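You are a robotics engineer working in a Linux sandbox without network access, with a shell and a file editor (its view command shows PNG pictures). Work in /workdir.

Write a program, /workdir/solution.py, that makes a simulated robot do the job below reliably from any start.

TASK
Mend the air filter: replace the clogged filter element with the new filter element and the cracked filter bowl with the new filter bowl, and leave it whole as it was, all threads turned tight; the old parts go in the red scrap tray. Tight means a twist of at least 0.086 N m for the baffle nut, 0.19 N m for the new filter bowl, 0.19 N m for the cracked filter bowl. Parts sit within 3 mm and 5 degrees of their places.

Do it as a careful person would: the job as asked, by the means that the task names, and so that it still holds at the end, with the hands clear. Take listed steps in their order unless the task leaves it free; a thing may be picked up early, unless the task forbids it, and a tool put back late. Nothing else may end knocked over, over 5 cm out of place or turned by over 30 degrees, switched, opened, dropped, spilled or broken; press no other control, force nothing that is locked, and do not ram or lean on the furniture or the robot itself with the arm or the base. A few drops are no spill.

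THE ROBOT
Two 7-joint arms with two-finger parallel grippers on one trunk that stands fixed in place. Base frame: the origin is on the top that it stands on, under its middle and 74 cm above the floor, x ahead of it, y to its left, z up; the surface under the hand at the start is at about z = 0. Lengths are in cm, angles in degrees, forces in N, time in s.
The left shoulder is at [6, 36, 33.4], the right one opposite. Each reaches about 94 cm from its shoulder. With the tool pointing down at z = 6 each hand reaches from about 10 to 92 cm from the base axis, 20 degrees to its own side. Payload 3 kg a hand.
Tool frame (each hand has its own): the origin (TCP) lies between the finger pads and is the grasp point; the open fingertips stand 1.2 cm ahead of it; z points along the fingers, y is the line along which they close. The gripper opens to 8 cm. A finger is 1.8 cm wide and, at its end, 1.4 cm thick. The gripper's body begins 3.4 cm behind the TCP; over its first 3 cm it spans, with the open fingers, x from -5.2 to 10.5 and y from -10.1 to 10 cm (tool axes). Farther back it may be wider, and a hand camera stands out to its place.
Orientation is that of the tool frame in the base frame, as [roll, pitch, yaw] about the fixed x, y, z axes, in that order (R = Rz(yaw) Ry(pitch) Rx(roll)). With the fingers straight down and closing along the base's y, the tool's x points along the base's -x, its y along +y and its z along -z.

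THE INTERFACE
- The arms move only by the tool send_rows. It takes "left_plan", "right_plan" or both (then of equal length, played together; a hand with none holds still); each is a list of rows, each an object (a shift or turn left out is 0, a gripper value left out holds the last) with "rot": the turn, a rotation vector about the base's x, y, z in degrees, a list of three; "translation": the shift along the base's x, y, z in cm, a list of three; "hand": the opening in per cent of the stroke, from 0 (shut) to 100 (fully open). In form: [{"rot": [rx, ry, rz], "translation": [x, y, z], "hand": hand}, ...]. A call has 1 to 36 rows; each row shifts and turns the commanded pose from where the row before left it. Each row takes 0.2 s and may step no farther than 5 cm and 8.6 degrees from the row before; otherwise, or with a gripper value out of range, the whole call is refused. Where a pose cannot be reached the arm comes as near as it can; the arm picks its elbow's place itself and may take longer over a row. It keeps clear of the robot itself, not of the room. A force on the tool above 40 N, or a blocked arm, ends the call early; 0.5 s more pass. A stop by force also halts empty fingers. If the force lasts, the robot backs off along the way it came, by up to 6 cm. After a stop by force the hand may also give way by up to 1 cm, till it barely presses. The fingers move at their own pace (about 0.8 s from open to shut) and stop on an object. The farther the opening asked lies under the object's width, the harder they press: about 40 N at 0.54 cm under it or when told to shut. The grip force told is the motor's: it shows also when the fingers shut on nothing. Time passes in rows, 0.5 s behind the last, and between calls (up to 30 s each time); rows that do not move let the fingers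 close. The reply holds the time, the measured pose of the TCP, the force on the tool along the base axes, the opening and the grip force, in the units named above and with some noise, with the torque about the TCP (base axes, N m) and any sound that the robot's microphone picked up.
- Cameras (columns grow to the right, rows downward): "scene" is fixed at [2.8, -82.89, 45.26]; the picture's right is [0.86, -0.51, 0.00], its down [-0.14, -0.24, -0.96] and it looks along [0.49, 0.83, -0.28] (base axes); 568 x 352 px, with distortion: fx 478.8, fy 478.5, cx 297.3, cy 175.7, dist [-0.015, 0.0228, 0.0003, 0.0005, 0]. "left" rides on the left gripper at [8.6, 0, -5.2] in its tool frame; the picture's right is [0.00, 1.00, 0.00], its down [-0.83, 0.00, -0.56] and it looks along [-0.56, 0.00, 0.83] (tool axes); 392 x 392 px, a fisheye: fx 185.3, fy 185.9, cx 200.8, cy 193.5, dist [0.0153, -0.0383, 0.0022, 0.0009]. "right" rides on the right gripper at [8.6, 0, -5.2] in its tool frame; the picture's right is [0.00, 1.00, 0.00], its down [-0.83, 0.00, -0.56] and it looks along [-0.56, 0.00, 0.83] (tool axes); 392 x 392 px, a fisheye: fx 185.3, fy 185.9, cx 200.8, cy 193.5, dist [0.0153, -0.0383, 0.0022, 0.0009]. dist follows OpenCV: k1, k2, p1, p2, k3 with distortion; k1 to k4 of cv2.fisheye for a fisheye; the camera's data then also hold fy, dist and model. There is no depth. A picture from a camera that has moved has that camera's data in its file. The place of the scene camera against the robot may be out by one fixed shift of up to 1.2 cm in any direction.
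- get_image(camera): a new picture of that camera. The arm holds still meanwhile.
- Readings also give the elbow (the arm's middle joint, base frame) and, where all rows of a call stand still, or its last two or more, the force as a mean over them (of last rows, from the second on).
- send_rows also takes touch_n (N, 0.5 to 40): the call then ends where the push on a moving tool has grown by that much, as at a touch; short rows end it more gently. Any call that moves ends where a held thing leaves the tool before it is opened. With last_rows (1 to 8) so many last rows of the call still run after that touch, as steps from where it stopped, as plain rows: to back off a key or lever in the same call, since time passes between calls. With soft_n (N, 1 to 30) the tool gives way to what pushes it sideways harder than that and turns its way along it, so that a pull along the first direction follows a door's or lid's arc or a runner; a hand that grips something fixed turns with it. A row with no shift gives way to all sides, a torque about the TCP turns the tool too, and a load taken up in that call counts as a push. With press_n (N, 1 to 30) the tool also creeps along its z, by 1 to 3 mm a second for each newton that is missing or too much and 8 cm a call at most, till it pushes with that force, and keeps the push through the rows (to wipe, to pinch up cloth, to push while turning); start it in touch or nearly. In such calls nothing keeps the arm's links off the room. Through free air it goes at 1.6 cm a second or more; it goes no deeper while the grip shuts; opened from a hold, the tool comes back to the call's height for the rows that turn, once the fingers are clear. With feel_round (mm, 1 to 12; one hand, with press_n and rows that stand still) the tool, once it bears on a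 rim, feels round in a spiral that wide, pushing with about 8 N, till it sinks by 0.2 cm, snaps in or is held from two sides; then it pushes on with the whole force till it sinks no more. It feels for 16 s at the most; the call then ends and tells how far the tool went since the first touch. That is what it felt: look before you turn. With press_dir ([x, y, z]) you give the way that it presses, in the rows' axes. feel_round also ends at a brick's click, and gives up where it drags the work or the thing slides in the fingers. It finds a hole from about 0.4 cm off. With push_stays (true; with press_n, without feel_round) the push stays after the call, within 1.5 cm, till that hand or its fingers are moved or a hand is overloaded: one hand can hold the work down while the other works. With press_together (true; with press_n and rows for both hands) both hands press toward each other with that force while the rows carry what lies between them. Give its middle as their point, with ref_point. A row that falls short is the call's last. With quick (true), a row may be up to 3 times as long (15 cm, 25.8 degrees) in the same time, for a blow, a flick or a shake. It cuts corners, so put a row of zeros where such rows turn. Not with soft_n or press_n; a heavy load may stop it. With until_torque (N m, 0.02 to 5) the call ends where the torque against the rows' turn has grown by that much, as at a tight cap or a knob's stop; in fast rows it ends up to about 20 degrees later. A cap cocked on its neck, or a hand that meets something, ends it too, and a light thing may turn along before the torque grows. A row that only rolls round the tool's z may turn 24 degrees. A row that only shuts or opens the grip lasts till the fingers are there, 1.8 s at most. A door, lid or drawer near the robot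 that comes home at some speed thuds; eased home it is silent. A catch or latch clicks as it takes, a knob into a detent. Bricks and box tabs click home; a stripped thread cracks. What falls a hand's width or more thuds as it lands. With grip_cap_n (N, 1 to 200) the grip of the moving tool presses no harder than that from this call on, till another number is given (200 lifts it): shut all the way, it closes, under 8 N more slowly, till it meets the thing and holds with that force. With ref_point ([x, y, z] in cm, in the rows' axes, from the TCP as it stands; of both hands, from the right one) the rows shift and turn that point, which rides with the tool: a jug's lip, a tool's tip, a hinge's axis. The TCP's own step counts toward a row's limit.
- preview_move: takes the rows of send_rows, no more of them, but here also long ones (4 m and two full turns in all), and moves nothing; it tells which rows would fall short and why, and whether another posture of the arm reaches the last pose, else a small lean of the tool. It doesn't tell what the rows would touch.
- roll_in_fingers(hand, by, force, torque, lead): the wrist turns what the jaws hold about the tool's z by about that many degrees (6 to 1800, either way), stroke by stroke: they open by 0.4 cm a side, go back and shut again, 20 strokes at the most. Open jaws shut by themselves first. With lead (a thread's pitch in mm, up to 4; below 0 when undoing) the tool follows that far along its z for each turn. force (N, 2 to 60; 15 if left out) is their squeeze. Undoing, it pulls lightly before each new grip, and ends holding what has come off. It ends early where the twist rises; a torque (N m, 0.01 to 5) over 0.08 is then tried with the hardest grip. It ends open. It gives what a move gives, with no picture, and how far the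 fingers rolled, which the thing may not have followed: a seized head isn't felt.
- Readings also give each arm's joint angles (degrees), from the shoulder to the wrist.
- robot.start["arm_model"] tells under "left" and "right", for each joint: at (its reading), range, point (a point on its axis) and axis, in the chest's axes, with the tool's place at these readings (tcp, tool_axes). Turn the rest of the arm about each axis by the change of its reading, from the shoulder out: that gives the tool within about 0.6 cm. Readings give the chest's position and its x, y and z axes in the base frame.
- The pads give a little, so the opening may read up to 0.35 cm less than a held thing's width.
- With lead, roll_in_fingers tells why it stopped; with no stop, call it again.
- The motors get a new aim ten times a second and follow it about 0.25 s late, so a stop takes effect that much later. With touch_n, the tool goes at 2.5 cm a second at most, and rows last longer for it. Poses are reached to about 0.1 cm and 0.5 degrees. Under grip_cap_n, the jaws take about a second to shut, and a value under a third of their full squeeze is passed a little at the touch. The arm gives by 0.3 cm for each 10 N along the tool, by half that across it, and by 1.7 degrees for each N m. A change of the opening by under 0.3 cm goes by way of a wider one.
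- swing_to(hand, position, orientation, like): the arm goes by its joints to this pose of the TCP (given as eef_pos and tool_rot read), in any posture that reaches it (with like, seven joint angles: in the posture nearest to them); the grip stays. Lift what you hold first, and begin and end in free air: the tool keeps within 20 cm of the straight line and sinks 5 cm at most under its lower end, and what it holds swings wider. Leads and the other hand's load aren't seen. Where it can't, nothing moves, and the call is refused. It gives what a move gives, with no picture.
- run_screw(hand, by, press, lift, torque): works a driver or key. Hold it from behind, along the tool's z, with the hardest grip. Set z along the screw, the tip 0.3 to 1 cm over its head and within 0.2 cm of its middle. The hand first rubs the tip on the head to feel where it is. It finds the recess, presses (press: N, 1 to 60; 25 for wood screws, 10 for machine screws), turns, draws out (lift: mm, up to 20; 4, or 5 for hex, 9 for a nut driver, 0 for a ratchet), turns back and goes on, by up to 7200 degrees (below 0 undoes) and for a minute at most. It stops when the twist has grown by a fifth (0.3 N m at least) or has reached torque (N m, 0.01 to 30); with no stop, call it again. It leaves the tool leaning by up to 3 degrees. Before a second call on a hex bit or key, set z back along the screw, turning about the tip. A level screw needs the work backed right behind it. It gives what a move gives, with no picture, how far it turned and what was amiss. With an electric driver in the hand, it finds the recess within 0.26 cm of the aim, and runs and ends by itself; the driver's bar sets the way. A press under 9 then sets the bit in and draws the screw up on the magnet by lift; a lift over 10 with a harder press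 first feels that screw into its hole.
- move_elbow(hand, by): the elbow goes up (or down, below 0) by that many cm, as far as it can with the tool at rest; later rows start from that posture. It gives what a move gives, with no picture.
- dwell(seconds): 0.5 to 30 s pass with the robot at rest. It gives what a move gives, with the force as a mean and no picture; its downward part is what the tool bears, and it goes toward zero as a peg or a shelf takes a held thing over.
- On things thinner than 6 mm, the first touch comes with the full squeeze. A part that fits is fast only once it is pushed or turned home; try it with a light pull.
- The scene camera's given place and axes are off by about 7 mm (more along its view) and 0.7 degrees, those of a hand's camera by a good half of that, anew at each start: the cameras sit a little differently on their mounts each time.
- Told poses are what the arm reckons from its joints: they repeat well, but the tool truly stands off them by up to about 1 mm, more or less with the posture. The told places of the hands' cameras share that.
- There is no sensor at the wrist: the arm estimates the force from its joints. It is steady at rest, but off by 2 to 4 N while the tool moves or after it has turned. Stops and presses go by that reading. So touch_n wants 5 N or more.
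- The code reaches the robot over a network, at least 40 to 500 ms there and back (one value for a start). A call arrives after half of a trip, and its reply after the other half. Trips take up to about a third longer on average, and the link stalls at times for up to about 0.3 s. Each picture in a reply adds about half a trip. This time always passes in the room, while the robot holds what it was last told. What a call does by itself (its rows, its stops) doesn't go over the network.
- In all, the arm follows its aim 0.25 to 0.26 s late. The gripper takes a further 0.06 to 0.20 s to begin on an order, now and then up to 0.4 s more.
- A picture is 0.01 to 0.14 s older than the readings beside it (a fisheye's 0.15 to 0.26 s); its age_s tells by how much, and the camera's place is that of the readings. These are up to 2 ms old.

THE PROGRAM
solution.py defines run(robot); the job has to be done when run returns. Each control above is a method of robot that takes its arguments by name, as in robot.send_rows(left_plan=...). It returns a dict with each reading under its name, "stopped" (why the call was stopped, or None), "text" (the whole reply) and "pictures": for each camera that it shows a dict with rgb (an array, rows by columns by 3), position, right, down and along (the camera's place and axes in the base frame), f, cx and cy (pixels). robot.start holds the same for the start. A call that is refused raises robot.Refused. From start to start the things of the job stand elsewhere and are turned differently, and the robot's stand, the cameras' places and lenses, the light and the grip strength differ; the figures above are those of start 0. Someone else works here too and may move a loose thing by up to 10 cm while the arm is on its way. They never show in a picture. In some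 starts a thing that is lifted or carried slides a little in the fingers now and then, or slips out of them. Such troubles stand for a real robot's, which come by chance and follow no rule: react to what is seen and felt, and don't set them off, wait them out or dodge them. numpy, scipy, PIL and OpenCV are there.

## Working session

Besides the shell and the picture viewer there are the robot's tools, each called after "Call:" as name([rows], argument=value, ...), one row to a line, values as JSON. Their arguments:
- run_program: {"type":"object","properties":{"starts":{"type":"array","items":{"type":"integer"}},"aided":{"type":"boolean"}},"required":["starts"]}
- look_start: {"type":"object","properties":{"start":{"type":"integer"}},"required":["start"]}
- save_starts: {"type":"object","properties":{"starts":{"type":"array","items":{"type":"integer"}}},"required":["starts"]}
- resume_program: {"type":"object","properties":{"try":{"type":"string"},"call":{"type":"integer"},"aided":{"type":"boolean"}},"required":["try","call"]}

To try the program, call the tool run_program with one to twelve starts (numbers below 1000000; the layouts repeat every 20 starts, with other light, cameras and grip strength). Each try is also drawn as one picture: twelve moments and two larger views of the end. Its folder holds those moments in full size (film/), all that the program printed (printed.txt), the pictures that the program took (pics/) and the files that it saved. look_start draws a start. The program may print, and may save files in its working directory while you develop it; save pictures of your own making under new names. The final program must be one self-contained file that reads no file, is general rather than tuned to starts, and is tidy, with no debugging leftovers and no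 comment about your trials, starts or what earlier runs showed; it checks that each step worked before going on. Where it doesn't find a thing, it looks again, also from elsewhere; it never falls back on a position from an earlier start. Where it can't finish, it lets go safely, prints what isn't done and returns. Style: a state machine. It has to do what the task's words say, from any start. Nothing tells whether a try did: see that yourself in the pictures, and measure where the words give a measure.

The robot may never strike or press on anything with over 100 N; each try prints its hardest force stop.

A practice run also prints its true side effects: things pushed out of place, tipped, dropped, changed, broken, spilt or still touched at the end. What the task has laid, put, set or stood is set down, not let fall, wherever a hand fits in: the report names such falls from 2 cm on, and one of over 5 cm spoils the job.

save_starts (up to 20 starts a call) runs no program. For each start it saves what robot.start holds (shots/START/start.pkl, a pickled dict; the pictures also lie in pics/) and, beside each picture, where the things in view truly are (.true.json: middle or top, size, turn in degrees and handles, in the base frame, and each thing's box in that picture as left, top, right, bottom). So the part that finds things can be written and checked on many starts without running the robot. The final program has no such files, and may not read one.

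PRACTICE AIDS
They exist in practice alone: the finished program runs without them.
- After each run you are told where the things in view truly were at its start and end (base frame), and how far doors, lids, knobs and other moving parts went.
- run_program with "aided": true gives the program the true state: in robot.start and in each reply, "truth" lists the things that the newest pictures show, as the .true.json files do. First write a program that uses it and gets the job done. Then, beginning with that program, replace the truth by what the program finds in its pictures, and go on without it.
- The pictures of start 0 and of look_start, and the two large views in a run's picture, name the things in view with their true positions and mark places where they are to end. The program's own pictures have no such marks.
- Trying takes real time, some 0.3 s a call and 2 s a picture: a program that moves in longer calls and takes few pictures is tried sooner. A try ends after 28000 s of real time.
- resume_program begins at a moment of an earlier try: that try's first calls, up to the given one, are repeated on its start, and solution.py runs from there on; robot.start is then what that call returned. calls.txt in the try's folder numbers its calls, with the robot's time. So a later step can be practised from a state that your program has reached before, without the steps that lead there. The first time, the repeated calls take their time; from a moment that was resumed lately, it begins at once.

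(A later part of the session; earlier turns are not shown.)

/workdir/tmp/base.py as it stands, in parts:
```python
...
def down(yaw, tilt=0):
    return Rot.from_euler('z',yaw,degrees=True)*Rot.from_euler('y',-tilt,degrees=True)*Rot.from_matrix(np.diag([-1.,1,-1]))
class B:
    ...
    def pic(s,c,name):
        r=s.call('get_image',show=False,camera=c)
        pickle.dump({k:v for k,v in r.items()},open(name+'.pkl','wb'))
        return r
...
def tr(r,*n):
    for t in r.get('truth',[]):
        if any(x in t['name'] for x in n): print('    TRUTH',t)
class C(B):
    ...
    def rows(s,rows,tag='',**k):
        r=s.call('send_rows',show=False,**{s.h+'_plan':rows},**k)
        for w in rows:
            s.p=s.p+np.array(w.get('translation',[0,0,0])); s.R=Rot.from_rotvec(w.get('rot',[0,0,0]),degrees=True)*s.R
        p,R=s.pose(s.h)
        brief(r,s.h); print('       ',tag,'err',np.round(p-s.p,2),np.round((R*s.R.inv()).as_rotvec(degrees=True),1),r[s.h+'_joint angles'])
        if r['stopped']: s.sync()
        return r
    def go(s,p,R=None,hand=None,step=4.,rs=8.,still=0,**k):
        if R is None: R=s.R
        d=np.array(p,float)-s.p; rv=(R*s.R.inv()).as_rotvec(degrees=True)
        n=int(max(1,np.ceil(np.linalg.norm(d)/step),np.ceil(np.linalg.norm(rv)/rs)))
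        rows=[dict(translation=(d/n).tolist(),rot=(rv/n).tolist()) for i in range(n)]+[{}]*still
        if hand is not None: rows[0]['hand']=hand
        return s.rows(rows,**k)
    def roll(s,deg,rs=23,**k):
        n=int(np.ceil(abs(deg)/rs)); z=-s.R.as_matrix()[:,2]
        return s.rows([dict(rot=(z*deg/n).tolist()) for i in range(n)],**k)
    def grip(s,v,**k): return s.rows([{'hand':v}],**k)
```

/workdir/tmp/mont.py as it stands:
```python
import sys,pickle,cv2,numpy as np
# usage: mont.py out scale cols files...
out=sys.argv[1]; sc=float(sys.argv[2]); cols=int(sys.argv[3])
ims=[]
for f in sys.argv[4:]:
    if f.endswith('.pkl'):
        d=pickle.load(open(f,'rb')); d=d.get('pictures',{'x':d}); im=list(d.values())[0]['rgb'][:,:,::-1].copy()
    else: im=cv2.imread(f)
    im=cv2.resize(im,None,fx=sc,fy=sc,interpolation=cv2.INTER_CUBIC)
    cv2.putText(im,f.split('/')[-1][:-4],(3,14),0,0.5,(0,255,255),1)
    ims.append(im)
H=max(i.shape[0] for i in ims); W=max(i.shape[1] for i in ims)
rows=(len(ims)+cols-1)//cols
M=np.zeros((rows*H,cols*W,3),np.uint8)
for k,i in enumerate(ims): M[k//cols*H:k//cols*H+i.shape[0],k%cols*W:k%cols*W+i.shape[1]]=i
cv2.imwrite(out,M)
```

```bash
cd /workdir; R=runs/008_start0; grep -v '^>>' $R/printed.txt | cut -c1-275 | sed -n '190,250p' | sed 's/None {}//; s/.size.: \[[^]]*\]//' | grep -v '  err'; cat -n $R/calls.txt | sed -n '225,250p'
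```

```text
    494.0 [31.99, 16.0, 14.55] [-180.0, -0.2, -90.0] F [2.8, 0.5, -1.1] T [0.0, 0.27, 0.03] w 3.26 7.9 
    494.8 [31.99, 16.0, 14.55] [-180.0, -0.2, -90.0] F [1.8, -0.3, 2.6] T [0.13, 0.26, 0.04] w 3.26 7.9 
    497.0 [32.0, 16.04, 14.49] [-179.6, 0.2, 90.0] F [-0.2, -1.0, 0.1] T [-0.21, 0.05, 0.27] w 3.26 8.6 
    TRUTH {'name': 'baffle nut', 'centre': [32.0, 16.0, 14.4], , 'yaw': -97.0, 'tilt': 0, 'foot_top_z': [13.6, 15.2]}
    498.6 [31.99, 16.03, 14.37] [-179.7, 0.3, 90.0] F [0.5, 0.0, -1.3] T [-0.18, 0.08, 0.08] w 3.62 0.1 
    500.8 [32.07, 16.04, 14.46] [-180.0, -0.4, -89.5] F [1.9, 0.3, -2.1] T [0.0, 0.2, -0.05] w 3.62 0.0 
    502.8 [32.03, 16.04, 14.41] [180.0, -0.4, -89.9] F [2.0, 1.3, 0.5] T [-0.07, 0.21, 0.06] w 3.26 8.1 
    503.6 [32.03, 16.04, 14.41] [180.0, -0.4, -89.9] F [2.2, 1.1, 2.6] T [0.06, 0.24, 0.07] w 3.26 8.5 
    505.7 [31.99, 16.09, 14.26] [-179.7, 0.1, 89.7] F [3.1, -0.4, -2.2] T [0.1, 0.07, 0.12] w 3.26 5.9 
    TRUTH {'name': 'baffle nut', 'centre': [32.0, 16.0, 14.4], , 'yaw': -121.0, 'tilt': 0, 'foot_top_z': [13.6, 15.2]}
    507.1 [31.98, 16.11, 14.23] [179.9, 0.3, 89.9] F [0.1, 1.6, -5.6] T [-0.27, 0.12, 0.18] w 3.81 0.0 
    509.3 [31.99, 16.1, 14.31] [-180.0, -0.1, -89.8] F [1.7, 0.5, -2.1] T [-0.02, 0.23, -0.2] w 3.52 0.1 
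    510.8 [32.0, 16.1, 14.23] [-180.0, -0.1, -90.1] F [2.1, -2.3, -0.5] T [0.27, 0.41, -0.2] w 3.2 7.7 
    511.6 [32.0, 16.1, 14.23] [-180.0, -0.1, -90.1] F [1.2, -2.6, 1.8] T [0.35, 0.35, -0.22] w 3.2 7.7 
    513.8 [32.0, 16.07, 14.1] [-179.7, 0.4, 89.9] F [1.3, -0.2, -4.4] T [-0.04, 0.12, 0.29] w 3.23 6.8 
    TRUTH {'name': 'baffle nut', 'centre': [32.0, 16.0, 14.4], , 'yaw': -125.0, 'tilt': 0, 'foot_top_z': [13.6, 15.2]}
    515.2 [32.0, 16.07, 14.09] [-179.7, 0.4, 89.9] F [1.1, -1.7, -4.5] T [0.07, 0.13, 0.31] w 3.62 0.0 
    517.4 [31.97, 16.09, 14.08] [180.0, -0.2, -89.6] F [3.6, -1.2, -2.4] T [0.21, 0.32, -0.01] w 3.58 0.0 
    518.8 [32.01, 16.02, 14.11] [-180.0, -0.2, -90.0] F [2.3, 0.1, -0.6] T [0.12, 0.24, -0.13] w 3.2 7.8 
    519.6 [32.01, 16.02, 14.11] [-180.0, -0.2, -89.9] F [1.7, -0.3, 2.2] T [0.18, 0.33, -0.04] w 3.23 8.7 
    521.8 [32.02, 16.03, 14.0] [-179.7, 0.4, 89.8] F [0.7, -0.7, -5.1] T [-0.19, -0.14, 0.18] w 3.26 6.3 
    TRUTH {'name': 'baffle nut', 'centre': [32.0, 16.0, 14.4], , 'yaw': -128.0, 'tilt': 0, 'foot_top_z': [13.6, 15.2]}
    523.1 [32.02, 16.04, 14.0] [-179.7, 0.4, 89.8] F [-0.7, 1.2, -5.8] T [-0.28, -0.15, 0.23] w 3.65 0.1 
    525.3 [32.02, 16.05, 13.96] [-179.9, -0.1, -89.7] F [2.8, -1.7, -0.3] T [0.24, 0.33, 0.05] w 3.65 0.0 
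    527.3 [32.02, 16.03, 13.96] [-179.9, -0.1, -90.0] F [3.6, 0.2, 0.4] T [0.09, 0.43, 0.01] w 3.23 7.5 
    528.0 [32.02, 16.03, 13.95] [-179.9, -0.1, -90.0] F [3.1, 0.4, 3.1] T [0.09, 0.43, 0.04] w 3.23 8.6 
    529.1 [31.99, 15.97, 13.94] [-179.8, -0.1, -109.6] F [0.3, -1.9, 0.7] T [0.4, 0.3, 0.15] w 3.23 5.9 stopped in row 3 (left hand): the force on the tool passed its limit at 40 N (the readings are from after the stop); the commanded pose is now the measured one {'stops so 
    TRUTH {'name': 'baffle nut', 'centre': [32.0, 16.0, 14.4], , 'yaw': -128.0, 'tilt': 0, 'foot_top_z': [13.6, 15.2]}
    530.5 [31.98, 15.98, 13.92] [-179.8, -0.1, -109.6] F [2.1, -1.3, -0.2] T [0.39, 0.37, 0.14] w 4.03 0.1 None {'stops so far': '1, the hardest at 40 N'}
    532.9 [32.0, 15.96, 13.93] [-179.9, -0.4, -48.3] F [1.9, -1.2, -1.4] T [0.23, 0.35, -0.21] w 3.9 2.8 None {'left hand out of reach, approached as far as the arm can': "row 3 (row 3: the arm would meet the robot's body; short by 0.0 cm and 6.0 degrees)", 'stops so far': '
    534.8 [32.02, 15.98, 13.93] [-179.9, -0.4, -48.3] F [2.3, -0.4, 0.6] T [0.21, 0.38, -0.2] w 3.23 7.7 None {'stops so far': '1, the hardest at 40 N'}
    535.5 [32.02, 15.98, 13.93] [-179.9, -0.4, -48.3] F [2.1, -0.6, 3.6] T [0.29, 0.45, -0.18] w 3.23 8.7 None {'stops so far': '1, the hardest at 40 N'}
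    537.7 [32.02, 15.98, 13.77] [-179.7, 0.2, 131.5] F [-0.2, -2.3, -2.3] T [0.0, 0.07, 0.15] w 3.26 6.5 None {'stops so far': '1, the hardest at 40 N'}
   225	225 374.7 s get_image
   226	226 376.6 s send_rows
   227	227 377.9 s send_rows
   228	228 378.0 s get_image
   229	229 379.2 s send_rows
   230	230 381.2 s send_rows
   231	231 381.2 s get_image
   232	232 383.0 s send_rows
   233	233 386.0 s send_rows
   234	234 386.7 s send_rows
   235	235 386.8 s get_image
   236	236 389.0 s send_rows
   237	237 389.1 s get_image
   238	238 389.9 s send_rows
   239	239 392.1 s send_rows
   240	240 392.1 s get_image
   241	241 393.3 s send_rows
   242	242 394.1 s send_rows
   243	243 395.1 s send_rows
   244	244 397.2 s send_rows
   245	245 399.0 s send_rows
   246	246 399.8 s send_rows
   247	247 401.9 s send_rows
   248	248 402.0 s get_image
   249	249 403.2 s send_rows
   250	250 404.0 s send_rows
```

```bash
cd /workdir; grep -n ' 442.8 ' runs/008_start0/calls.txt; cat tmp/base.py > solution.py; cat >> solution.py <<'E'
def run(robot):
    b=C(robot)
    b.p=np.array([32,16,15.45]); b.R=down(90)
    b.go([32,16,15.58])
    for i in range(6):
        b.rows([{'hand':0}],grip_cap_n=15)
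        b.go(b.p+[0,0,-.05]); b.roll(-180); b.grip(45); b.roll(180)
    r=b.pic('left','v'); tr(r,'nut')
    b.rows([{'hand':0}],grip_cap_n=15); b.roll(-100); b.grip(45); b.roll(100)
    b.go([32,16,15.25])
    print('MEASURE')
    b.rows([{'hand':0}],grip_cap_n=60)
    for i in range(22):
        z=-b.R.as_matrix()[:,2]
        r=b.rows([{'rot':(z*-5).tolist()}]*2+[{}]*3)
        print({k:v for k,v in r.items() if 'sound' in k or 'mean' in k})
        r=b.pic('left','v'); tr(r,'nut')
E
```

```text
278:278 442.8 s send_rows
```

Call:
resume_program(try="008_start0", call=278, aided=true)

```text
start 0: the program ran to its end; ended at 540 s after 82 calls; force stops 0; side effects: fr baffle is still touched; picture: runs/009_start0/film.png
truly, at the start (base frame, cm): new filter element middle [50.5, 12.1, 1.6], turned 72.0 degrees; new filter bowl middle [23.9, -2.9, 4.3], turned 43.0 degrees; cracked filter bowl middle [32.0, 16.0, 13.3], turned -90.0 degrees; red scrap tray top [32.0, -15.0, 0.4], turned -90.0 degrees; leaflet middle [65.7, 12.3, 13.3], turned -88.0 degrees
truly, at the end (base frame, cm): new filter element middle [32.0, 16.0, 12.0], turned 72.0 degrees; baffle nut middle [32.0, 16.0, 14.4], turned -121.0 degrees; new filter bowl middle [23.9, -2.9, 4.3], turned 43.0 degrees; clogged filter element middle [30.0, -10.9, 2.0], turned 180.0 degrees; cracked filter bowl middle [33.9, -18.0, 4.7], turned -87.0 degrees; red scrap tray top [32.0, -15.0, 0.4], turned -90.0 degrees; leaflet middle [65.7, 12.3, 13.3], turned -88.0 degrees; red scrap tray middle [32.0, -15.0, 1.3], turned -90.0 degrees
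.3, -5.2] T [-0.02, 0.24, 0.22] w 2.05 40.2 None {}
         err [ 0.03  0.09 -0.02] [ 0.1  0.  -0. ] [34.7, -16.9, 3.3, 169.0, 1.9, 27.9, -53.8]
{'left_mean force': [0.37, -0.48, -3.88], 'right_mean force': [0.67, -0.48, -0.19]}
>> get_image {'camera': 'left'} real 1.1 pics ['left']
    TRUTH {'name': 'baffle nut', 'centre': [32.0, 16.0, 14.4], 'size': [3.3, 3.3, 1.6], 'yaw': -120.0, 'tilt': 0, 'foot_top_z': [13.6, 15.2]}
>> send_rows {} real 1.6 pics []
    534.8 [32.03, 16.08, 15.25] [180.0, -0.1, 80.3] F [3.1, 4.8, -3.3] T [-0.21, -0.13, 0.35] w 2.08 40.2 None {}
         err [0.03 0.08 0.  ] [ 0.1 -0.   0.3] [36.2, -16.9, 1.5, 169.0, 0.7, 27.9, -62.7]
{'left_mean force': [3.37, 4.02, -2.84], 'right_mean force': [-0.03, 0.58, 0.02]}
>> get_image {'camera': 'left'} real 0.9 pics ['left']
    TRUTH {'name': 'baffle nut', 'centre': [32.0, 16.0, 14.4], 'size': [3.3, 3.3, 1.6], 'yaw': -120.0, 'tilt': 0, 'foot_top_z': [13.6, 15.2]}
>> send_rows {} real 1.7 pics []
    536.5 [32.03, 16.05, 15.25] [179.9, -0.1, 70.4] F [-0.5, 2.0, -2.7] T [-0.16, 0.18, 0.43] w 2.11 40.6 None {}
         err [0.03 0.05 0.  ] [ 0.1 -0.1  0.4] [37.7, -16.8, -0.3, 169.0, -0.5, 27.9, -71.8]
{'left_mean force': [0.65, 1.98, -3.28], 'right_mean force': [-0.22, 0.91, -0.19]}
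>> get_image {'camera': 'left'} real 0.9 pics ['left']
    TRUTH {'name': 'baffle nut', 'centre': [32.0, 16.0, 14.4], 'size': [3.3, 3.3, 1.6], 'yaw': -121.0, 'tilt': 0, 'foot_top_z': [13.6, 15.2]}
>> send_rows {} real 1.6 pics []
    538.1 [32.05, 16.07, 15.25] [180.0, -0.1, 60.2] F [0.5, 1.5, -3.6] T [-0.21, 0.12, 0.44] w 2.08 39.7 None {}
         err [0.05 0.07 0.  ] [ 0.1 -0.   0.2] [39.3, -16.9, -2.2, 169.0, -1.6, 27.9, -81.2]
{'left_mean force': [0.58, 1.03, -3.8], 'right_mean force': [0.15, 0.52, 0.42]}
>> get_image {'camera': 'left'} real 1.0 pics ['left']
    TRUTH {'name': 'baffle nut', 'centre': [32.0, 16.0, 14.4], 'size': [3.3, 3.3, 1.6], 'yaw': -121.0, 'tilt': 0, 'foot_top_z': [13.6, 15.2]}
>> send_rows {} real 1.6 pics []
    539.8 [32.04, 16.04, 15.25] [-180.0, -0.1, 50.3] F [1.2, -0.6, -5.0] T [-0.15, -0.11, 0.42] w 2.11 40.3 None {}
         err [0.04 0.04 0.  ] [ 0.1 -0.1  0.3] [40.9, -16.9, -4.1, 169.0, -2.7, 27.9, -90.3]
{'left_mean force': [0.03, 0.03, -3.98], 'right_mean force': [0.07, 0.88, 0.74]}
>> get_image {'camera': 'left'} real 0.9 pics ['left']
    TRUTH {'name': 'baffle nut', 'centre': [32.0, 16.0, 14.4], 'size': [3.3, 3.3, 1.6], 'yaw': -121.0, 'tilt': 0, 'foot_top_z': [13.6, 15.2]}
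```

```bash
cd /workdir; R=runs/009_start0; sed -n '/MEASURE/,$p' $R/printed.txt | grep -vE '^>>|mean'| cut -c1-275 | sed 's/None {}//; s/.size.: \[[^]]*\]//' | paste - - - | awk '{$1=$1};1' | sed "s/TRUTH.*yaw'/ nutyaw/g; s/'tilt[^}]*}//" | cut -c1-250; grep TRUTH $R/printed.txt | cut -c 90-120 | tr '\n' ' '
```

```text
MEASURE 503.1 [32.02, 16.08, 15.23] [-179.7, -0.3, -90.0] F [3.0, -0.8, -2.1] T [0.42, 0.34, 0.2] w 2.08 39.7 err [ 0.02 0.08 -0.02] [-0.3 -0.3 0. ] [6.6, -20.1, 37.4, 168.4, 24.9, 29.7, 110.5]
504.7 [32.03, 16.08, 15.23] [-179.8, -0.3, -100.1] F [4.8, 1.9, -0.2] T [-0.08, 0.45, -0.14] w 2.08 40.7 err [ 0.03 0.08 -0.02] [-0.3 -0.1 -0.1] [8.2, -19.6, 35.3, 168.4, 23.4, 29.6, 101.3]  nutyaw: -28.0, 
506.4 [32.04, 16.08, 15.23] [-179.8, -0.4, -109.9] F [1.2, -1.1, 2.6] T [0.33, 0.14, -0.13] w 2.08 39.8 err [ 0.04 0.08 -0.02] [-0.4 -0.1 0.1] [9.9, -19.3, 33.2, 168.4, 22.2, 29.4, 92.1]  nutyaw: -38.0, 
508.1 [32.05, 16.07, 15.23] [-179.8, -0.4, -120.0] F [-0.6, -0.9, -1.4] T [0.15, 0.1, -0.07] w 2.08 40.6 err [ 0.05 0.07 -0.02] [-0.4 0. 0. ] [11.5, -18.9, 31.2, 168.5, 20.9, 29.3, 83.0]  nutyaw: -48.0, 
509.8 [32.06, 16.07, 15.23] [-179.9, -0.5, -129.9] F [2.1, -1.0, -1.2] T [0.21, 0.19, -0.08] w 2.08 40.1 err [ 0.06 0.07 -0.02] [-0.4 0.2 0.1] [13.0, -18.6, 29.3, 168.4, 19.6, 29.2, 73.9]  nutyaw: -58.0, 
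511.5 [32.07, 16.06, 15.23] [180.0, -0.3, -139.9] F [-0.3, -3.5, -1.8] T [0.41, 0.06, -0.07] w 2.08 39.6 err [ 0.07 0.06 -0.02] [-0.2 0.2 0.1] [14.5, -18.3, 27.6, 168.4, 18.0, 29.1, 65.1]  nutyaw: -68.0, 
513.1 [32.07, 16.06, 15.22] [-179.9, -0.3, -150.1] F [3.3, -2.2, -1.4] T [0.09, 0.03, -0.05] w 2.08 40.0 err [ 0.07 0.06 -0.03] [-0.2 0.2 -0.1] [16.1, -18.1, 25.6, 168.5, 16.7, 28.9, 55.8]  nutyaw: -79.0, 
514.8 [32.08, 16.05, 15.22] [-179.8, -0.4, -160.3] F [5.2, -3.2, -1.3] T [0.22, 0.31, 0.17] w 2.08 40.0 err [ 0.08 0.05 -0.03] [-0.3 0.3 -0.3] [17.8, -17.8, 23.6, 168.5, 15.6, 28.8, 46.3]  nutyaw: -89.0, 
516.5 [32.08, 16.04, 15.22] [-179.8, -0.4, -169.8] F [5.6, -3.5, -1.9] T [0.0, 0.27, 0.22] w 2.08 39.9 err [ 0.08 0.04 -0.03] [-0.3 0.4 0.2] [19.3, -17.6, 21.7, 168.5, 14.3, 28.8, 37.6]  nutyaw: -98.0, 
518.1 [32.08, 16.03, 15.22] [-179.9, -0.3, 179.9] F [5.7, -3.0, -3.0] T [0.02, 0.21, 0.25] w 2.08 40.2 err [ 0.08 0.03 -0.03] [-0.1 0.3 -0.1] [20.8, -17.4, 19.9, 168.5, 12.9, 28.7, 28.4]  nutyaw: -109.0, 
519.8 [32.06, 16.03, 15.22] [-179.8, -0.1, 170.4] F [2.9, -4.2, -1.3] T [0.28, 0.03, 0.38] w 2.08 40.0 err [ 0.06 0.03 -0.03] [-0.2 0.1 0.4] [22.3, -17.4, 18.2, 168.7, 11.8, 28.4, 19.7]  nutyaw: -117.0, 
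521.5 [32.0, 16.04, 15.23] [180.0, -0.1, 160.0] F [2.1, 1.9, -1.3] T [-0.24, 0.28, 0.28] w 2.11 40.5 err [ 0. 0.04 -0.02] [ 0. 0.1 -0. ] [23.9, -17.3, 16.4, 168.8, 10.3, 28.4, 10.5]  nutyaw: -119.0, 
523.1 [32.0, 16.04, 15.23] [-180.0, -0.1, 150.0] F [0.1, -1.2, -2.9] T [0.11, -0.06, 0.4] w 2.08 39.8 err [ 0. 0.04 -0.02] [ 0. 0.1 -0. ] [25.4, -17.2, 14.5, 168.8, 9.1, 28.3, 1.4]  nutyaw: -119.0, 
524.8 [32.01, 16.04, 15.23] [-180.0, -0.1, 140.1] F [-0.6, 0.8, -3.0] T [-0.14, -0.13, 0.3] w 2.11 40.1 err [ 0.01 0.04 -0.02] [0.1 0.1 0.1] [27.0, -17.1, 12.7, 168.8, 7.9, 28.2, -7.8]  nutyaw: -119.0, 
526.4 [32.01, 16.05, 15.23] [180.0, -0.1, 130.2] F [1.8, -0.1, -1.9] T [-0.15, 0.11, 0.38] w 2.08 40.7 err [ 0.01 0.05 -0.02] [0.1 0.1 0.2] [28.5, -17.0, 10.8, 168.9, 6.7, 28.1, -16.8]  nutyaw: -120.0, 
528.1 [32.01, 16.05, 15.23] [-180.0, 0.0, 120.3] F [0.8, 0.4, -4.2] T [-0.28, 0.23, 0.33] w 2.05 39.8 err [ 0.01 0.05 -0.02] [-0. 0. 0.3] [30.1, -17.0, 9.0, 168.9, 5.5, 28.0, -25.9]  nutyaw: -120.0, 
529.8 [32.01, 16.06, 15.23] [-180.0, 0.0, 110.2] F [-0.8, 1.7, -0.7] T [-0.14, 0.16, 0.35] w 2.11 40.4 err [ 0.01 0.06 -0.02] [-0. 0. 0.2] [31.7, -16.9, 7.0, 169.0, 4.4, 27.9, -35.3]  nutyaw: -120.0, 
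531.5 [32.02, 16.07, 15.23] [180.0, -0.1, 100.2] F [2.5, -0.4, -2.3] T [0.11, 0.05, 0.44] w 2.11 40.1 err [ 0.02 0.07 -0.02] [0.1 0. 0.2] [33.1, -16.9, 5.3, 168.9, 3.1, 28.0, -44.3]  nutyaw: -120.0, 
533.1 [32.03, 16.09, 15.23] [-180.0, -0.1, 90.0] F [1.5, -1.3, -5.2] T [-0.02, 0.24, 0.22] w 2.05 40.2 err [ 0.03 0.09 -0.02] [ 0.1 0. -0. ] [34.7, -16.9, 3.3, 169.0, 1.9, 27.9, -53.8]  nutyaw: -120.0, 
534.8 [32.03, 16.08, 15.25] [180.0, -0.1, 80.3] F [3.1, 4.8, -3.3] T [-0.21, -0.13, 0.35] w 2.08 40.2 err [0.03 0.08 0. ] [ 0.1 -0. 0.3] [36.2, -16.9, 1.5, 169.0, 0.7, 27.9, -62.7]  nutyaw: -120.0, 
536.5 [32.03, 16.05, 15.25] [179.9, -0.1, 70.4] F [-0.5, 2.0, -2.7] T [-0.16, 0.18, 0.43] w 2.11 40.6 err [0.03 0.05 0. ] [ 0.1 -0.1 0.4] [37.7, -16.8, -0.3, 169.0, -0.5, 27.9, -71.8]  nutyaw: -121.0, 
538.1 [32.05, 16.07, 15.25] [180.0, -0.1, 60.2] F [0.5, 1.5, -3.6] T [-0.21, 0.12, 0.44] w 2.08 39.7 err [0.05 0.07 0. ] [ 0.1 -0. 0.2] [39.3, -16.9, -2.2, 169.0, -1.6, 27.9, -81.2]  nutyaw: -121.0, 
539.8 [32.04, 16.04, 15.25] [-180.0, -0.1, 50.3] F [1.2, -0.6, -5.0] T [-0.15, -0.11, 0.42] w 2.11 40.3 err [0.04 0.04 0. ] [ 0.1 -0.1 0.3] [40.9, -16.9, -4.1, 169.0, -2.7, 27.9, -90.3]  nutyaw: -121.0, 
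yaw': 82.0, 'tilt': 0, 'foot_to yaw': -28.0, 'tilt': 0, 'foot_t yaw': -38.0, 'tilt': 0, 'foot_t yaw': -48.0, 'tilt': 0, 'foot_t yaw': -58.0, 'tilt': 0, 'foot_t yaw': -68.0, 'tilt': 0, 'foot_t yaw': -79.0, 'tilt': 0, 'foot_t yaw': -89.0, 'tilt': 0, 'foot_t yaw': -98.0, 'tilt': 0, 'foot_t yaw': -109.0, 'tilt': 0, 'foot_ yaw': -117.0, 'tilt': 0, 'foot_ yaw': -119.0, 'tilt': 0, 'foot_ yaw': -119.0, 'tilt': 0, 'foot_ yaw': -119.0, 'tilt': 0, 'foot_ yaw': -120.0, 'tilt': 0, 'foot_ yaw': -120.0, 'tilt': 0, 'foot_ yaw': -120.0, 'tilt': 0, 'foot_ yaw': -120.0, 'tilt': 0, 'foot_ yaw': -120.0, 'tilt': 0, 'foot_ yaw': -120.0, 'tilt': 0, 'foot_ yaw': -121.0, 'tilt': 0, 'foot_ yaw': -121.0, 'tilt': 0, 'foot_ yaw': -121.0, 'tilt': 0, 'foot_ 
```

```bash
cd /workdir; tail -1 runs/009_start0/calls.txt; cat tmp/base.py > solution.py; cat >> solution.py <<'E'
def run(robot):
    b=C(robot)
    b.p=np.array([32,16,15.25]); b.R=down(-130)
    b.grip(100); b.go([32,16,24]); b.go([23.9,-2.9,24],down(-60)); b.go([23.9,-2.9,12]); b.pic('left','a0'); b.go([23.9,-2.9,5.8],step=2); b.pic('left','a1')
    b.grip(0,grip_cap_n=20); b.go([23.9,-2.9,24]); r=b.pic('left','a2'); tr(r,'new filter bowl')
    b.go([32,16,24],down(90)); b.go([32,16,21.5]); b.pic('left','a3'); b.go([32,16,17],step=1); b.pic('left','a4')
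    b.go([32,16,14.5],step=.15,touch_n=6); r=b.pic('left','a5'); tr(r,'new filter bowl')
    for i in range(5):
        z=b.last['left_eef_pos'][2]
        b.go([32,16,z-.2]); b.roll(-180); r=b.pic('left','v'); tr(r,'new filter bowl')
        z0=b.last['left_eef_pos'][2]; b.go([32,16,z0+.25],still=2); print('DZ',b.last['left_eef_pos'][2]-z0); b.go([32,16,z0])
        b.grip(75); b.roll(180); b.grip(0)
    print('MEASURE')
    b.rows([{'hand':0}],grip_cap_n=60)
    for i in range(20):
        z=-b.R.as_matrix()[:,2]
        r=b.rows([{'rot':(z*-6).tolist()}]*2+[{}]*3)
        r=b.pic('left','w%d'%i); tr(r,'new filter bowl')
    b.grip(100); b.go([32,16,21]); b.pic('left','e0'); b.go([37,16,21]); b.pic('left','e1')
E
```

```text
360 539.9 s get_image
```

Call:
resume_program(try="009_start0", call=360, aided=true)

```text
start 0: the program ran to its end; ended at 651 s after 103 calls; force stops 1, the hardest at 40 N; side effects: none; picture: runs/010_start0/film.png
truly, at the start (base frame, cm): new filter element middle [50.5, 12.1, 1.6], turned 72.0 degrees; new filter bowl middle [23.9, -2.9, 4.3], turned 43.0 degrees; cracked filter bowl middle [32.0, 16.0, 13.3], turned -90.0 degrees; red scrap tray top [32.0, -15.0, 0.4], turned -90.0 degrees; leaflet middle [65.7, 12.3, 13.3], turned -88.0 degrees
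truly, at the end (base frame, cm): new filter element middle [32.0, 16.0, 12.0], turned 72.0 degrees; baffle nut middle [32.0, 16.0, 14.4], turned -121.0 degrees; new filter bowl middle [32.0, 16.0, 13.3], turned 13.0 degrees; clogged filter element middle [30.0, -10.9, 2.0], turned 180.0 degrees; cracked filter bowl middle [33.9, -18.0, 4.7], turned -87.0 degrees; red scrap tray top [32.0, -15.0, 0.4], turned -90.0 degrees; leaflet middle [65.7, 12.3, 13.3], turned -88.0 degrees; red scrap tray middle [32.0, -15.0, 1.3], turned -90.0 degrees
ter bowl', 'centre': [32.0, 16.0, 13.3], 'size': [4.4, 4.4, 8.6], 'yaw': 13.0, 'tilt': 0, 'foot_top_z': [9.0, 17.6]}
>> send_rows {} real 2.0 pics []
    644.3 [32.02, 16.01, 14.54] [-179.7, 0.0, 60.9] F [-1.0, -0.2, -5.3] T [-0.16, 0.0, 1.09] w 4.35 39.2 None {'stops so far': '1, the hardest at 40 N'}
         err [0.03 0.04 0.02] [0.3 0.  1.5] [37.0, -15.2, 0.6, 168.8, 0.5, 26.6, -82.0]
>> get_image {'camera': 'left'} real 1.0 pics ['left']
    TRUTH {'name': 'new filter bowl', 'centre': [32.0, 16.0, 13.3], 'size': [4.4, 4.4, 8.6], 'yaw': 13.0, 'tilt': 0, 'foot_top_z': [9.0, 17.6]}
>> send_rows {} real 2.2 pics []
    646.0 [32.04, 16.04, 14.54] [-179.8, 0.4, 49.0] F [-1.1, 3.8, -2.5] T [-0.09, -0.15, 1.09] w 4.38 39.0 None {'stops so far': '1, the hardest at 40 N'}
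         err [0.05 0.07 0.02] [-0.   0.2  1.6] [39.0, -15.2, -1.9, 168.9, -0.3, 26.5, -93.5]
>> get_image {'camera': 'left'} real 1.0 pics ['left']
    TRUTH {'name': 'new filter bowl', 'centre': [32.0, 16.0, 13.3], 'size': [4.4, 4.4, 8.6], 'yaw': 13.0, 'tilt': 0, 'foot_top_z': [9.0, 17.6]}
>> send_rows {} real 2.0 pics []
    647.7 [32.01, 16.0, 14.53] [-180.0, 0.3, 36.6] F [0.9, 1.9, -6.6] T [-0.31, -0.12, 0.8] w 4.38 39.9 None {'stops so far': '1, the hardest at 40 N'}
         err [0.02 0.03 0.01] [-0.  -0.   1.2] [40.9, -15.3, -4.0, 169.0, -1.7, 26.3, -104.9]
>> get_image {'camera': 'left'} real 1.0 pics ['left']
    TRUTH {'name': 'new filter bowl', 'centre': [32.0, 16.0, 13.3], 'size': [4.4, 4.4, 8.6], 'yaw': 13.0, 'tilt': 0, 'foot_top_z': [9.0, 17.6]}
>> send_rows {} real 0.8 pics []
    649.0 [32.0, 16.0, 14.53] [180.0, 0.3, 35.6] F [0.3, 0.8, -3.9] T [-0.31, 0.13, 0.21] w 7.97 0.1 None {'stops so far': '1, the hardest at 40 N'}
         err [0.01 0.03 0.01] [-0.  -0.   0.2] [41.1, -15.3, -4.2, 169.0, -1.8, 26.3, -105.8]
>> send_rows {} real 0.6 pics []
    649.9 [31.94, 16.01, 20.96] [179.9, 0.3, 35.6] F [-0.1, -1.6, -7.7] T [0.01, -0.02, 0.03] w 7.97 0.1 None {'stops so far': '1, the hardest at 40 N'}
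         err [-0.06  0.01 -0.04] [-0.1 -0.1  0.2] [40.7, -27.9, -3.7, 166.8, -2.2, 41.1, -105.3]
>> get_image {'camera': 'left'} real 1.0 pics ['left']
>> send_rows {} real 0.7 pics []
    651.1 [37.0, 16.01, 20.99] [-179.9, 0.5, 35.6] F [0.7, -0.6, -7.3] T [-0.07, 0.09, 0.17] w 7.97 0.1 None {'stops so far': '1, the hardest at 40 N'}
         err [ 0.    0.01 -0.01] [-0.1  0.2  0.2] [39.1, -19.6, -6.9, 159.6, -3.0, 40.1, -109.5]
>> get_image {'camera': 'left'} real 0.9 pics ['left']
```

```bash
cd /workdir; cat > tmp/cmp.py <<'E'
import sys,re
out=''
for l in open(sys.argv[1]):
    l=l.rstrip()
    if l.startswith('>>'): continue
    l=l.replace('None {}','')
    m=re.search(r"TRUTH.*'name': '([^']*)', 'centre': (\[[^]]*\]).*'yaw': ([-\d.]*), 'tilt': (\d*)",l)
    if m: out+=f' || {m[1][-7:]} {m[2]} y{m[3]} t{m[4]}'; continue
    if l.strip().startswith('err'): continue
    l=re.sub(r"stopped in row (\d+) \(\w+ hand\): the force on the tool changed.*",r"TOUCH\1",l)
    l=re.sub(r"None \{'stops so far[^}]*\}","",l)
    out+='\n'+l.strip()[:int(sys.argv[2]) if len(sys.argv)>2 else 170]
print(out)
E
R=runs/010_start0; python3 tmp/cmp.py $R/printed.txt 220;  python3 tmp/mont.py tmp/a.png 2 2 $R/{a1,a3,a5,e0}.pkl
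```

```text
541.3 [32.04, 16.03, 15.26] [-180.0, -0.1, 50.1] F [0.1, 1.3, -3.6] T [-0.36, 0.09, 0.28] w 8.0 0.1
542.5 [31.95, 16.08, 24.01] [179.9, -0.1, 50.1] F [1.1, -0.7, -6.5] T [-0.16, 0.07, 0.21] w 8.0 0.1
545.0 [23.91, -2.87, 23.96] [-179.9, -0.3, 120.1] F [1.2, 0.5, -4.8] T [-0.04, 0.24, 0.17] w 8.0 0.0
546.3 [23.83, -2.86, 12.0] [-179.9, -0.3, 119.9] F [0.1, 0.2, -1.1] T [-0.16, -0.07, 0.15] w 8.0 0.0
547.8 [23.89, -2.87, 5.8] [-179.9, -0.2, 119.9] F [0.1, -0.3, -2.0] T [-0.13, 0.07, 0.09] w 8.0 0.1
550.3 [23.88, -2.87, 5.78] [-179.9, -0.2, 119.9] F [1.0, 0.1, -1.7] T [-0.22, 0.1, 0.03] w 4.38 19.5
551.9 [23.9, -2.82, 24.01] [-179.9, -0.2, 119.9] F [0.8, 0.0, -4.9] T [-0.03, 0.0, 0.2] w 4.38 19.6 || er bowl [23.9, -2.8, 22.5] y43.0 t0
556.3 [32.07, 15.95, 24.04] [179.9, -0.4, -90.3] F [2.5, -2.6, 0.1] T [0.23, 0.44, -0.05] w 4.38 19.7
557.1 [32.0, 15.96, 21.44] [179.9, -0.3, -90.4] F [4.0, -0.5, 0.6] T [0.06, 0.36, 0.0] w 4.38 19.6
558.8 [32.07, 15.94, 16.99] [179.9, -0.3, -90.0] F [0.8, -0.7, 1.1] T [0.04, 0.03, -0.05] w 4.38 19.3
562.0 [32.01, 15.99, 15.31] [179.8, -0.3, -90.0] F [2.1, -0.6, 0.0] T [0.33, 0.42, 0.03] w 4.38 19.6 TOUCH13 || er bowl [32.0, 16.0, 13.8] y-166.0 t0
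562.9 [32.01, 15.99, 15.31] [179.8, -0.3, -90.0] F [-1.3, 1.4, 5.0] T [0.34, 0.55, 0.04] w 4.38 20.2
565.2 [32.02, 16.03, 15.18] [-179.7, 0.2, 89.9] F [-3.2, 1.5, 1.4] T [-0.08, 0.15, 0.13] w 4.38 20.0 || er bowl [32.0, 16.0, 13.7] y13.0 t0
566.4 [32.02, 16.03, 15.18] [-179.7, 0.2, 89.9] F [-2.5, 1.0, -6.3] T [-0.08, 0.06, 0.11] w 4.38 19.6
DZ 0.0
567.2 [32.02, 16.03, 15.18] [-179.7, 0.2, 89.9] F [-3.3, 2.0, -3.0] T [0.0, 0.16, 0.1] w 4.38 19.7
568.6 [32.02, 16.03, 15.18] [-179.7, 0.2, 89.9] F [0.5, 0.0, -2.9] T [-0.09, 0.11, 0.11] w 5.98 0.1
570.7 [32.07, 15.94, 15.21] [-179.9, -0.2, -89.6] F [1.7, -1.3, -3.1] T [0.26, 0.28, 0.03] w 5.98 0.2
573.0 [32.01, 15.94, 15.12] [-180.0, -0.2, -90.1] F [2.3, -0.7, -1.5] T [0.12, 0.4, 0.01] w 4.38 19.8
573.8 [32.01, 15.94, 15.12] [-180.0, -0.1, -90.1] F [1.0, 0.5, 1.5] T [0.15, 0.49, 0.01] w 4.38 19.7
576.0 [31.99, 16.08, 15.0] [-179.6, 0.1, 89.6] F [0.5, 6.0, -3.3] T [-0.42, -0.06, 0.23] w 4.38 20.3 || er bowl [32.0, 16.0, 13.6] y-167.0 t0
577.2 [31.98, 16.08, 15.0] [-179.6, 0.0, 89.6] F [3.1, 2.3, -11.1] T [-0.13, -0.04, 0.21] w 4.38 20.4
DZ 0.0
578.0 [31.99, 16.08, 15.0] [-179.6, 0.0, 89.6] F [1.5, 4.0, -3.6] T [-0.13, -0.02, 0.17] w 4.38 19.7
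580.1 [32.0, 16.07, 14.91] [-179.6, 0.0, 89.9] F [0.8, 1.0, -4.9] T [-0.19, 0.04, 0.17] w 5.98 0.1
582.3 [32.11, 15.98, 14.96] [-180.0, -0.2, -89.7] F [2.5, 0.2, -1.6] T [0.1, 0.36, -0.16] w 5.98 0.0
583.9 [32.01, 15.99, 14.89] [179.9, -0.1, -90.2] F [1.4, -0.9, -1.7] T [0.41, 0.63, -0.13] w 4.38 19.3
584.6 [32.02, 15.99, 14.89] [179.8, -0.1, -90.2] F [-5.5, 3.0, 7.2] T [0.4, 0.41, -0.16] w 4.38 19.0
586.8 [32.01, 16.04, 14.8] [-179.5, 0.2, 89.9] F [-1.9, 5.6, -0.7] T [-0.16, 0.2, 0.33] w 4.38 20.0 || er bowl [32.0, 16.0, 13.5] y13.0 t0
588.1 [32.01, 16.04, 14.8] [-179.6, 0.2, 89.9] F [1.1, 4.2, -5.8] T [-0.28, 0.25, 0.31] w 4.38 19.2
DZ 0.0
588.8 [32.01, 16.04, 14.8] [-179.6, 0.2, 89.9] F [-0.5, 5.1, -5.1] T [-0.25, 0.24, 0.3] w 4.38 19.5
590.4 [32.01, 16.05, 14.8] [-179.6, 0.2, 89.9] F [0.0, 1.1, -5.1] T [-0.25, 0.2, 0.26] w 5.98 0.0
592.6 [32.09, 15.93, 14.8] [-179.8, -0.5, -89.5] F [3.1, -1.3, -0.5] T [0.11, 0.28, -0.13] w 5.98 0.0
594.2 [32.0, 15.93, 14.74] [-180.0, -0.5, -90.2] F [2.1, -1.8, -1.0] T [0.18, 0.3, -0.13] w 4.38 19.7
594.9 [32.0, 15.93, 14.74] [-180.0, -0.5, -90.2] F [0.5, 0.4, 5.2] T [0.17, 0.32, -0.11] w 4.38 19.1
597.1 [32.0, 16.05, 14.65] [-179.6, 0.1, 89.9] F [-0.4, 4.9, -0.9] T [-0.18, 0.25, 0.26] w 4.38 19.6 || er bowl [32.0, 16.0, 13.4] y-167.0 t0
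598.4 [32.0, 16.05, 14.65] [-179.6, 0.0, 89.9] F [1.9, 4.4, -5.5] T [-0.28, 0.18, 0.24] w 4.38 19.7
DZ 0.0
599.1 [32.0, 16.05, 14.65] [-179.6, 0.0, 89.9] F [0.8, 6.4, -3.8] T [-0.33, 0.29, 0.26] w 4.38 19.4
600.7 [32.0, 16.06, 14.65] [-179.6, 0.1, 89.9] F [1.2, 1.2, -5.5] T [-0.22, 0.26, 0.26] w 5.98 0.0
602.9 [32.09, 15.89, 14.66] [-179.9, -0.2, -89.6] F [3.1, -1.3, -2.7] T [0.37, 0.61, -0.12] w 5.98 0.1
604.5 [32.02, 15.89, 14.62] [-180.0, -0.3, -89.9] F [-1.0, -4.2, -1.7] T [0.3, 0.46, -0.18] w 4.38 19.2
605.2 [32.02, 15.89, 14.62] [-180.0, -0.3, -89.9] F [-4.1, -3.4, 4.6] T [0.38, 0.34, -0.18] w 4.38 19.2
607.4 [32.01, 15.94, 14.52] [-179.6, 0.0, 90.4] F [-1.4, -0.5, -0.6] T [-0.1, 0.04, 0.51] w 4.38 19.5 || er bowl [32.0, 16.0, 13.3] y18.0 t0
608.6 [32.01, 15.94, 14.52] [-179.6, 0.0, 90.3] F [1.9, -0.7, -8.1] T [-0.12, 0.0, 0.58] w 4.38 19.2
DZ 0.0
609.4 [32.01, 15.94, 14.52] [-179.6, 0.0, 90.3] F [-0.6, 0.7, -5.7] T [-0.08, -0.07, 0.5] w 4.38 19.6
610.4 [32.02, 15.94, 14.53] [-179.6, 0.4, 89.9] F [1.5, 1.1, -3.9] T [-0.14, 0.22, 0.29] w 5.98 0.0
612.5 [32.07, 15.96, 14.5] [-179.9, -0.1, -89.6] F [3.5, -0.4, -3.1] T [0.16, 0.51, 0.06] w 5.98 0.2
614.1 [32.02, 15.97, 14.49] [-180.0, -0.1, -90.2] F [1.5, -0.4, -2.4] T [0.12, 0.27, 0.08] w 4.38 19.4
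MEASURE
614.9 [32.02, 15.97, 14.49] [-180.0, -0.1, -90.2] F [-0.9, 2.4, -0.5] T [0.14, 0.34, 0.03] w 4.35 38.6
616.4 [31.97, 15.86, 14.49] [-180.0, -0.1, -100.7] F [-1.2, -8.2, -3.7] T [0.32, 0.49, 1.1] w 4.38 39.4 || er bowl [32.0, 16.0, 13.3] y13.0 t0
617.6 [31.99, 15.97, 14.52] [179.8, -0.2, -108.6] F [1.4, -0.9, -1.1] T [0.22, 0.28, 0.13] w 4.38 39.9 stopped in row 3 (left hand): the force on the tool passed its limit at 40 N (the readings are from after the stop);  || er bowl [32.0, 16.0, 13.3] y13.0 t0
619.3 [32.0, 16.03, 14.5] [179.9, -0.2, -118.9] F [3.7, 1.1, -3.7] T [0.27, 0.11, 0.83] w 4.35 38.8 || er bowl [32.0, 16.0, 13.3] y13.0 t0
621.0 [31.98, 16.0, 14.51] [-180.0, -0.2, -130.8] F [5.3, 1.8, -1.8] T [-0.06, 0.47, 0.9] w 4.38 39.5 || er bowl [32.0, 16.0, 13.3] y13.0 t0
622.6 [32.02, 16.02, 14.51] [180.0, -0.2, -143.8] F [4.0, 1.3, -2.2] T [0.12, 0.23, 0.57] w 4.38 39.5 || er bowl [32.0, 16.0, 13.3] y13.0 t0
624.3 [31.91, 15.96, 14.53] [-179.9, -0.2, -155.8] F [-2.2, -2.6, -3.4] T [0.24, -0.09, 0.49] w 4.35 38.7 || er bowl [32.0, 16.0, 13.3] y13.0 t0
626.0 [31.99, 16.01, 14.51] [-180.0, -0.3, -167.5] F [0.8, 0.8, -2.3] T [0.08, 0.13, 0.91] w 4.38 40.0 || er bowl [32.0, 16.0, 13.3] y13.0 t0
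627.6 [31.89, 16.0, 14.53] [-179.9, -0.3, -178.9] F [-0.6, 1.6, -2.0] T [-0.09, 0.14, 0.93] w 4.35 38.8 || er bowl [32.0, 16.0, 13.3] y13.0 t0
629.3 [31.98, 16.01, 14.53] [-179.9, -0.5, 168.9] F [2.1, 3.1, -1.6] T [0.02, 0.29, 1.0] w 4.38 39.2 || er bowl [32.0, 16.0, 13.3] y13.0 t0
631.0 [32.06, 16.0, 14.54] [-179.8, -0.3, 156.3] F [3.9, -1.0, -4.5] T [0.21, 0.06, 0.43] w 4.38 39.8 || er bowl [32.0, 16.0, 13.3] y13.0 t0
632.6 [32.11, 15.93, 14.53] [-179.9, -0.4, 144.4] F [3.4, 3.3, -4.3] T [-0.15, 0.03, 0.68] w 4.35 38.7 || er bowl [32.0, 16.0, 13.3] y13.0 t0
634.3 [32.0, 15.98, 14.55] [-179.8, -0.1, 132.6] F [1.7, 1.8, -3.7] T [0.19, -0.1, 0.76] w 4.38 39.4 || er bowl [32.0, 16.0, 13.3] y13.0 t0
636.0 [31.97, 16.03, 14.57] [-179.7, -0.3, 120.8] F [2.5, 1.9, -4.4] T [0.14, 0.16, 0.88] w 4.35 38.4 || er bowl [32.0, 16.0, 13.3] y13.0 t0
637.6 [32.01, 15.94, 14.58] [-179.8, 0.1, 109.1] F [3.6, 1.1, -2.1] T [-0.13, 0.04, 0.97] w 4.38 40.2 || er bowl [32.0, 16.0, 13.3] y13.0 t0
639.3 [31.99, 16.0, 14.57] [-179.7, 0.0, 96.3] F [-0.1, -0.5, -5.9] T [-0.19, -0.28, 0.66] w 4.38 39.6 || er bowl [32.0, 16.0, 13.3] y13.0 t0
641.0 [32.01, 15.94, 14.54] [-179.8, 0.1, 84.4] F [1.1, -1.5, -6.4] T [-0.31, 0.23, 0.65] w 4.35 38.9 || er bowl [32.0, 16.0, 13.3] y13.0 t0
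642.7 [31.97, 15.89, 14.55] [-179.7, 0.1, 72.5] F [-2.0, -3.0, -4.0] T [-0.19, 0.03, 0.74] w 4.38 40.0 || er bowl [32.0, 16.0, 13.3] y13.0 t0
644.3 [32.02, 16.01, 14.54] [-179.7, 0.0, 60.9] F [-1.0, -0.2, -5.3] T [-0.16, 0.0, 1.09] w 4.35 39.2 || er bowl [32.0, 16.0, 13.3] y13.0 t0
646.0 [32.04, 16.04, 14.54] [-179.8, 0.4, 49.0] F [-1.1, 3.8, -2.5] T [-0.09, -0.15, 1.09] w 4.38 39.0 || er bowl [32.0, 16.0, 13.3] y13.0 t0
647.7 [32.01, 16.0, 14.53] [-180.0, 0.3, 36.6] F [0.9, 1.9, -6.6] T [-0.31, -0.12, 0.8] w 4.38 39.9 || er bowl [32.0, 16.0, 13.3] y13.0 t0
649.0 [32.0, 16.0, 14.53] [180.0, 0.3, 35.6] F [0.3, 0.8, -3.9] T [-0.31, 0.13, 0.21] w 7.97 0.1
649.9 [31.94, 16.01, 20.96] [179.9, 0.3, 35.6] F [-0.1, -1.6, -7.7] T [0.01, -0.02, 0.03] w 7.97 0.1
651.1 [37.0, 16.01, 20.99] [-179.9, 0.5, 35.6] F [0.7, -0.6, -7.3] T [-0.07, 0.09, 0.17] w 7.97 0.1
```

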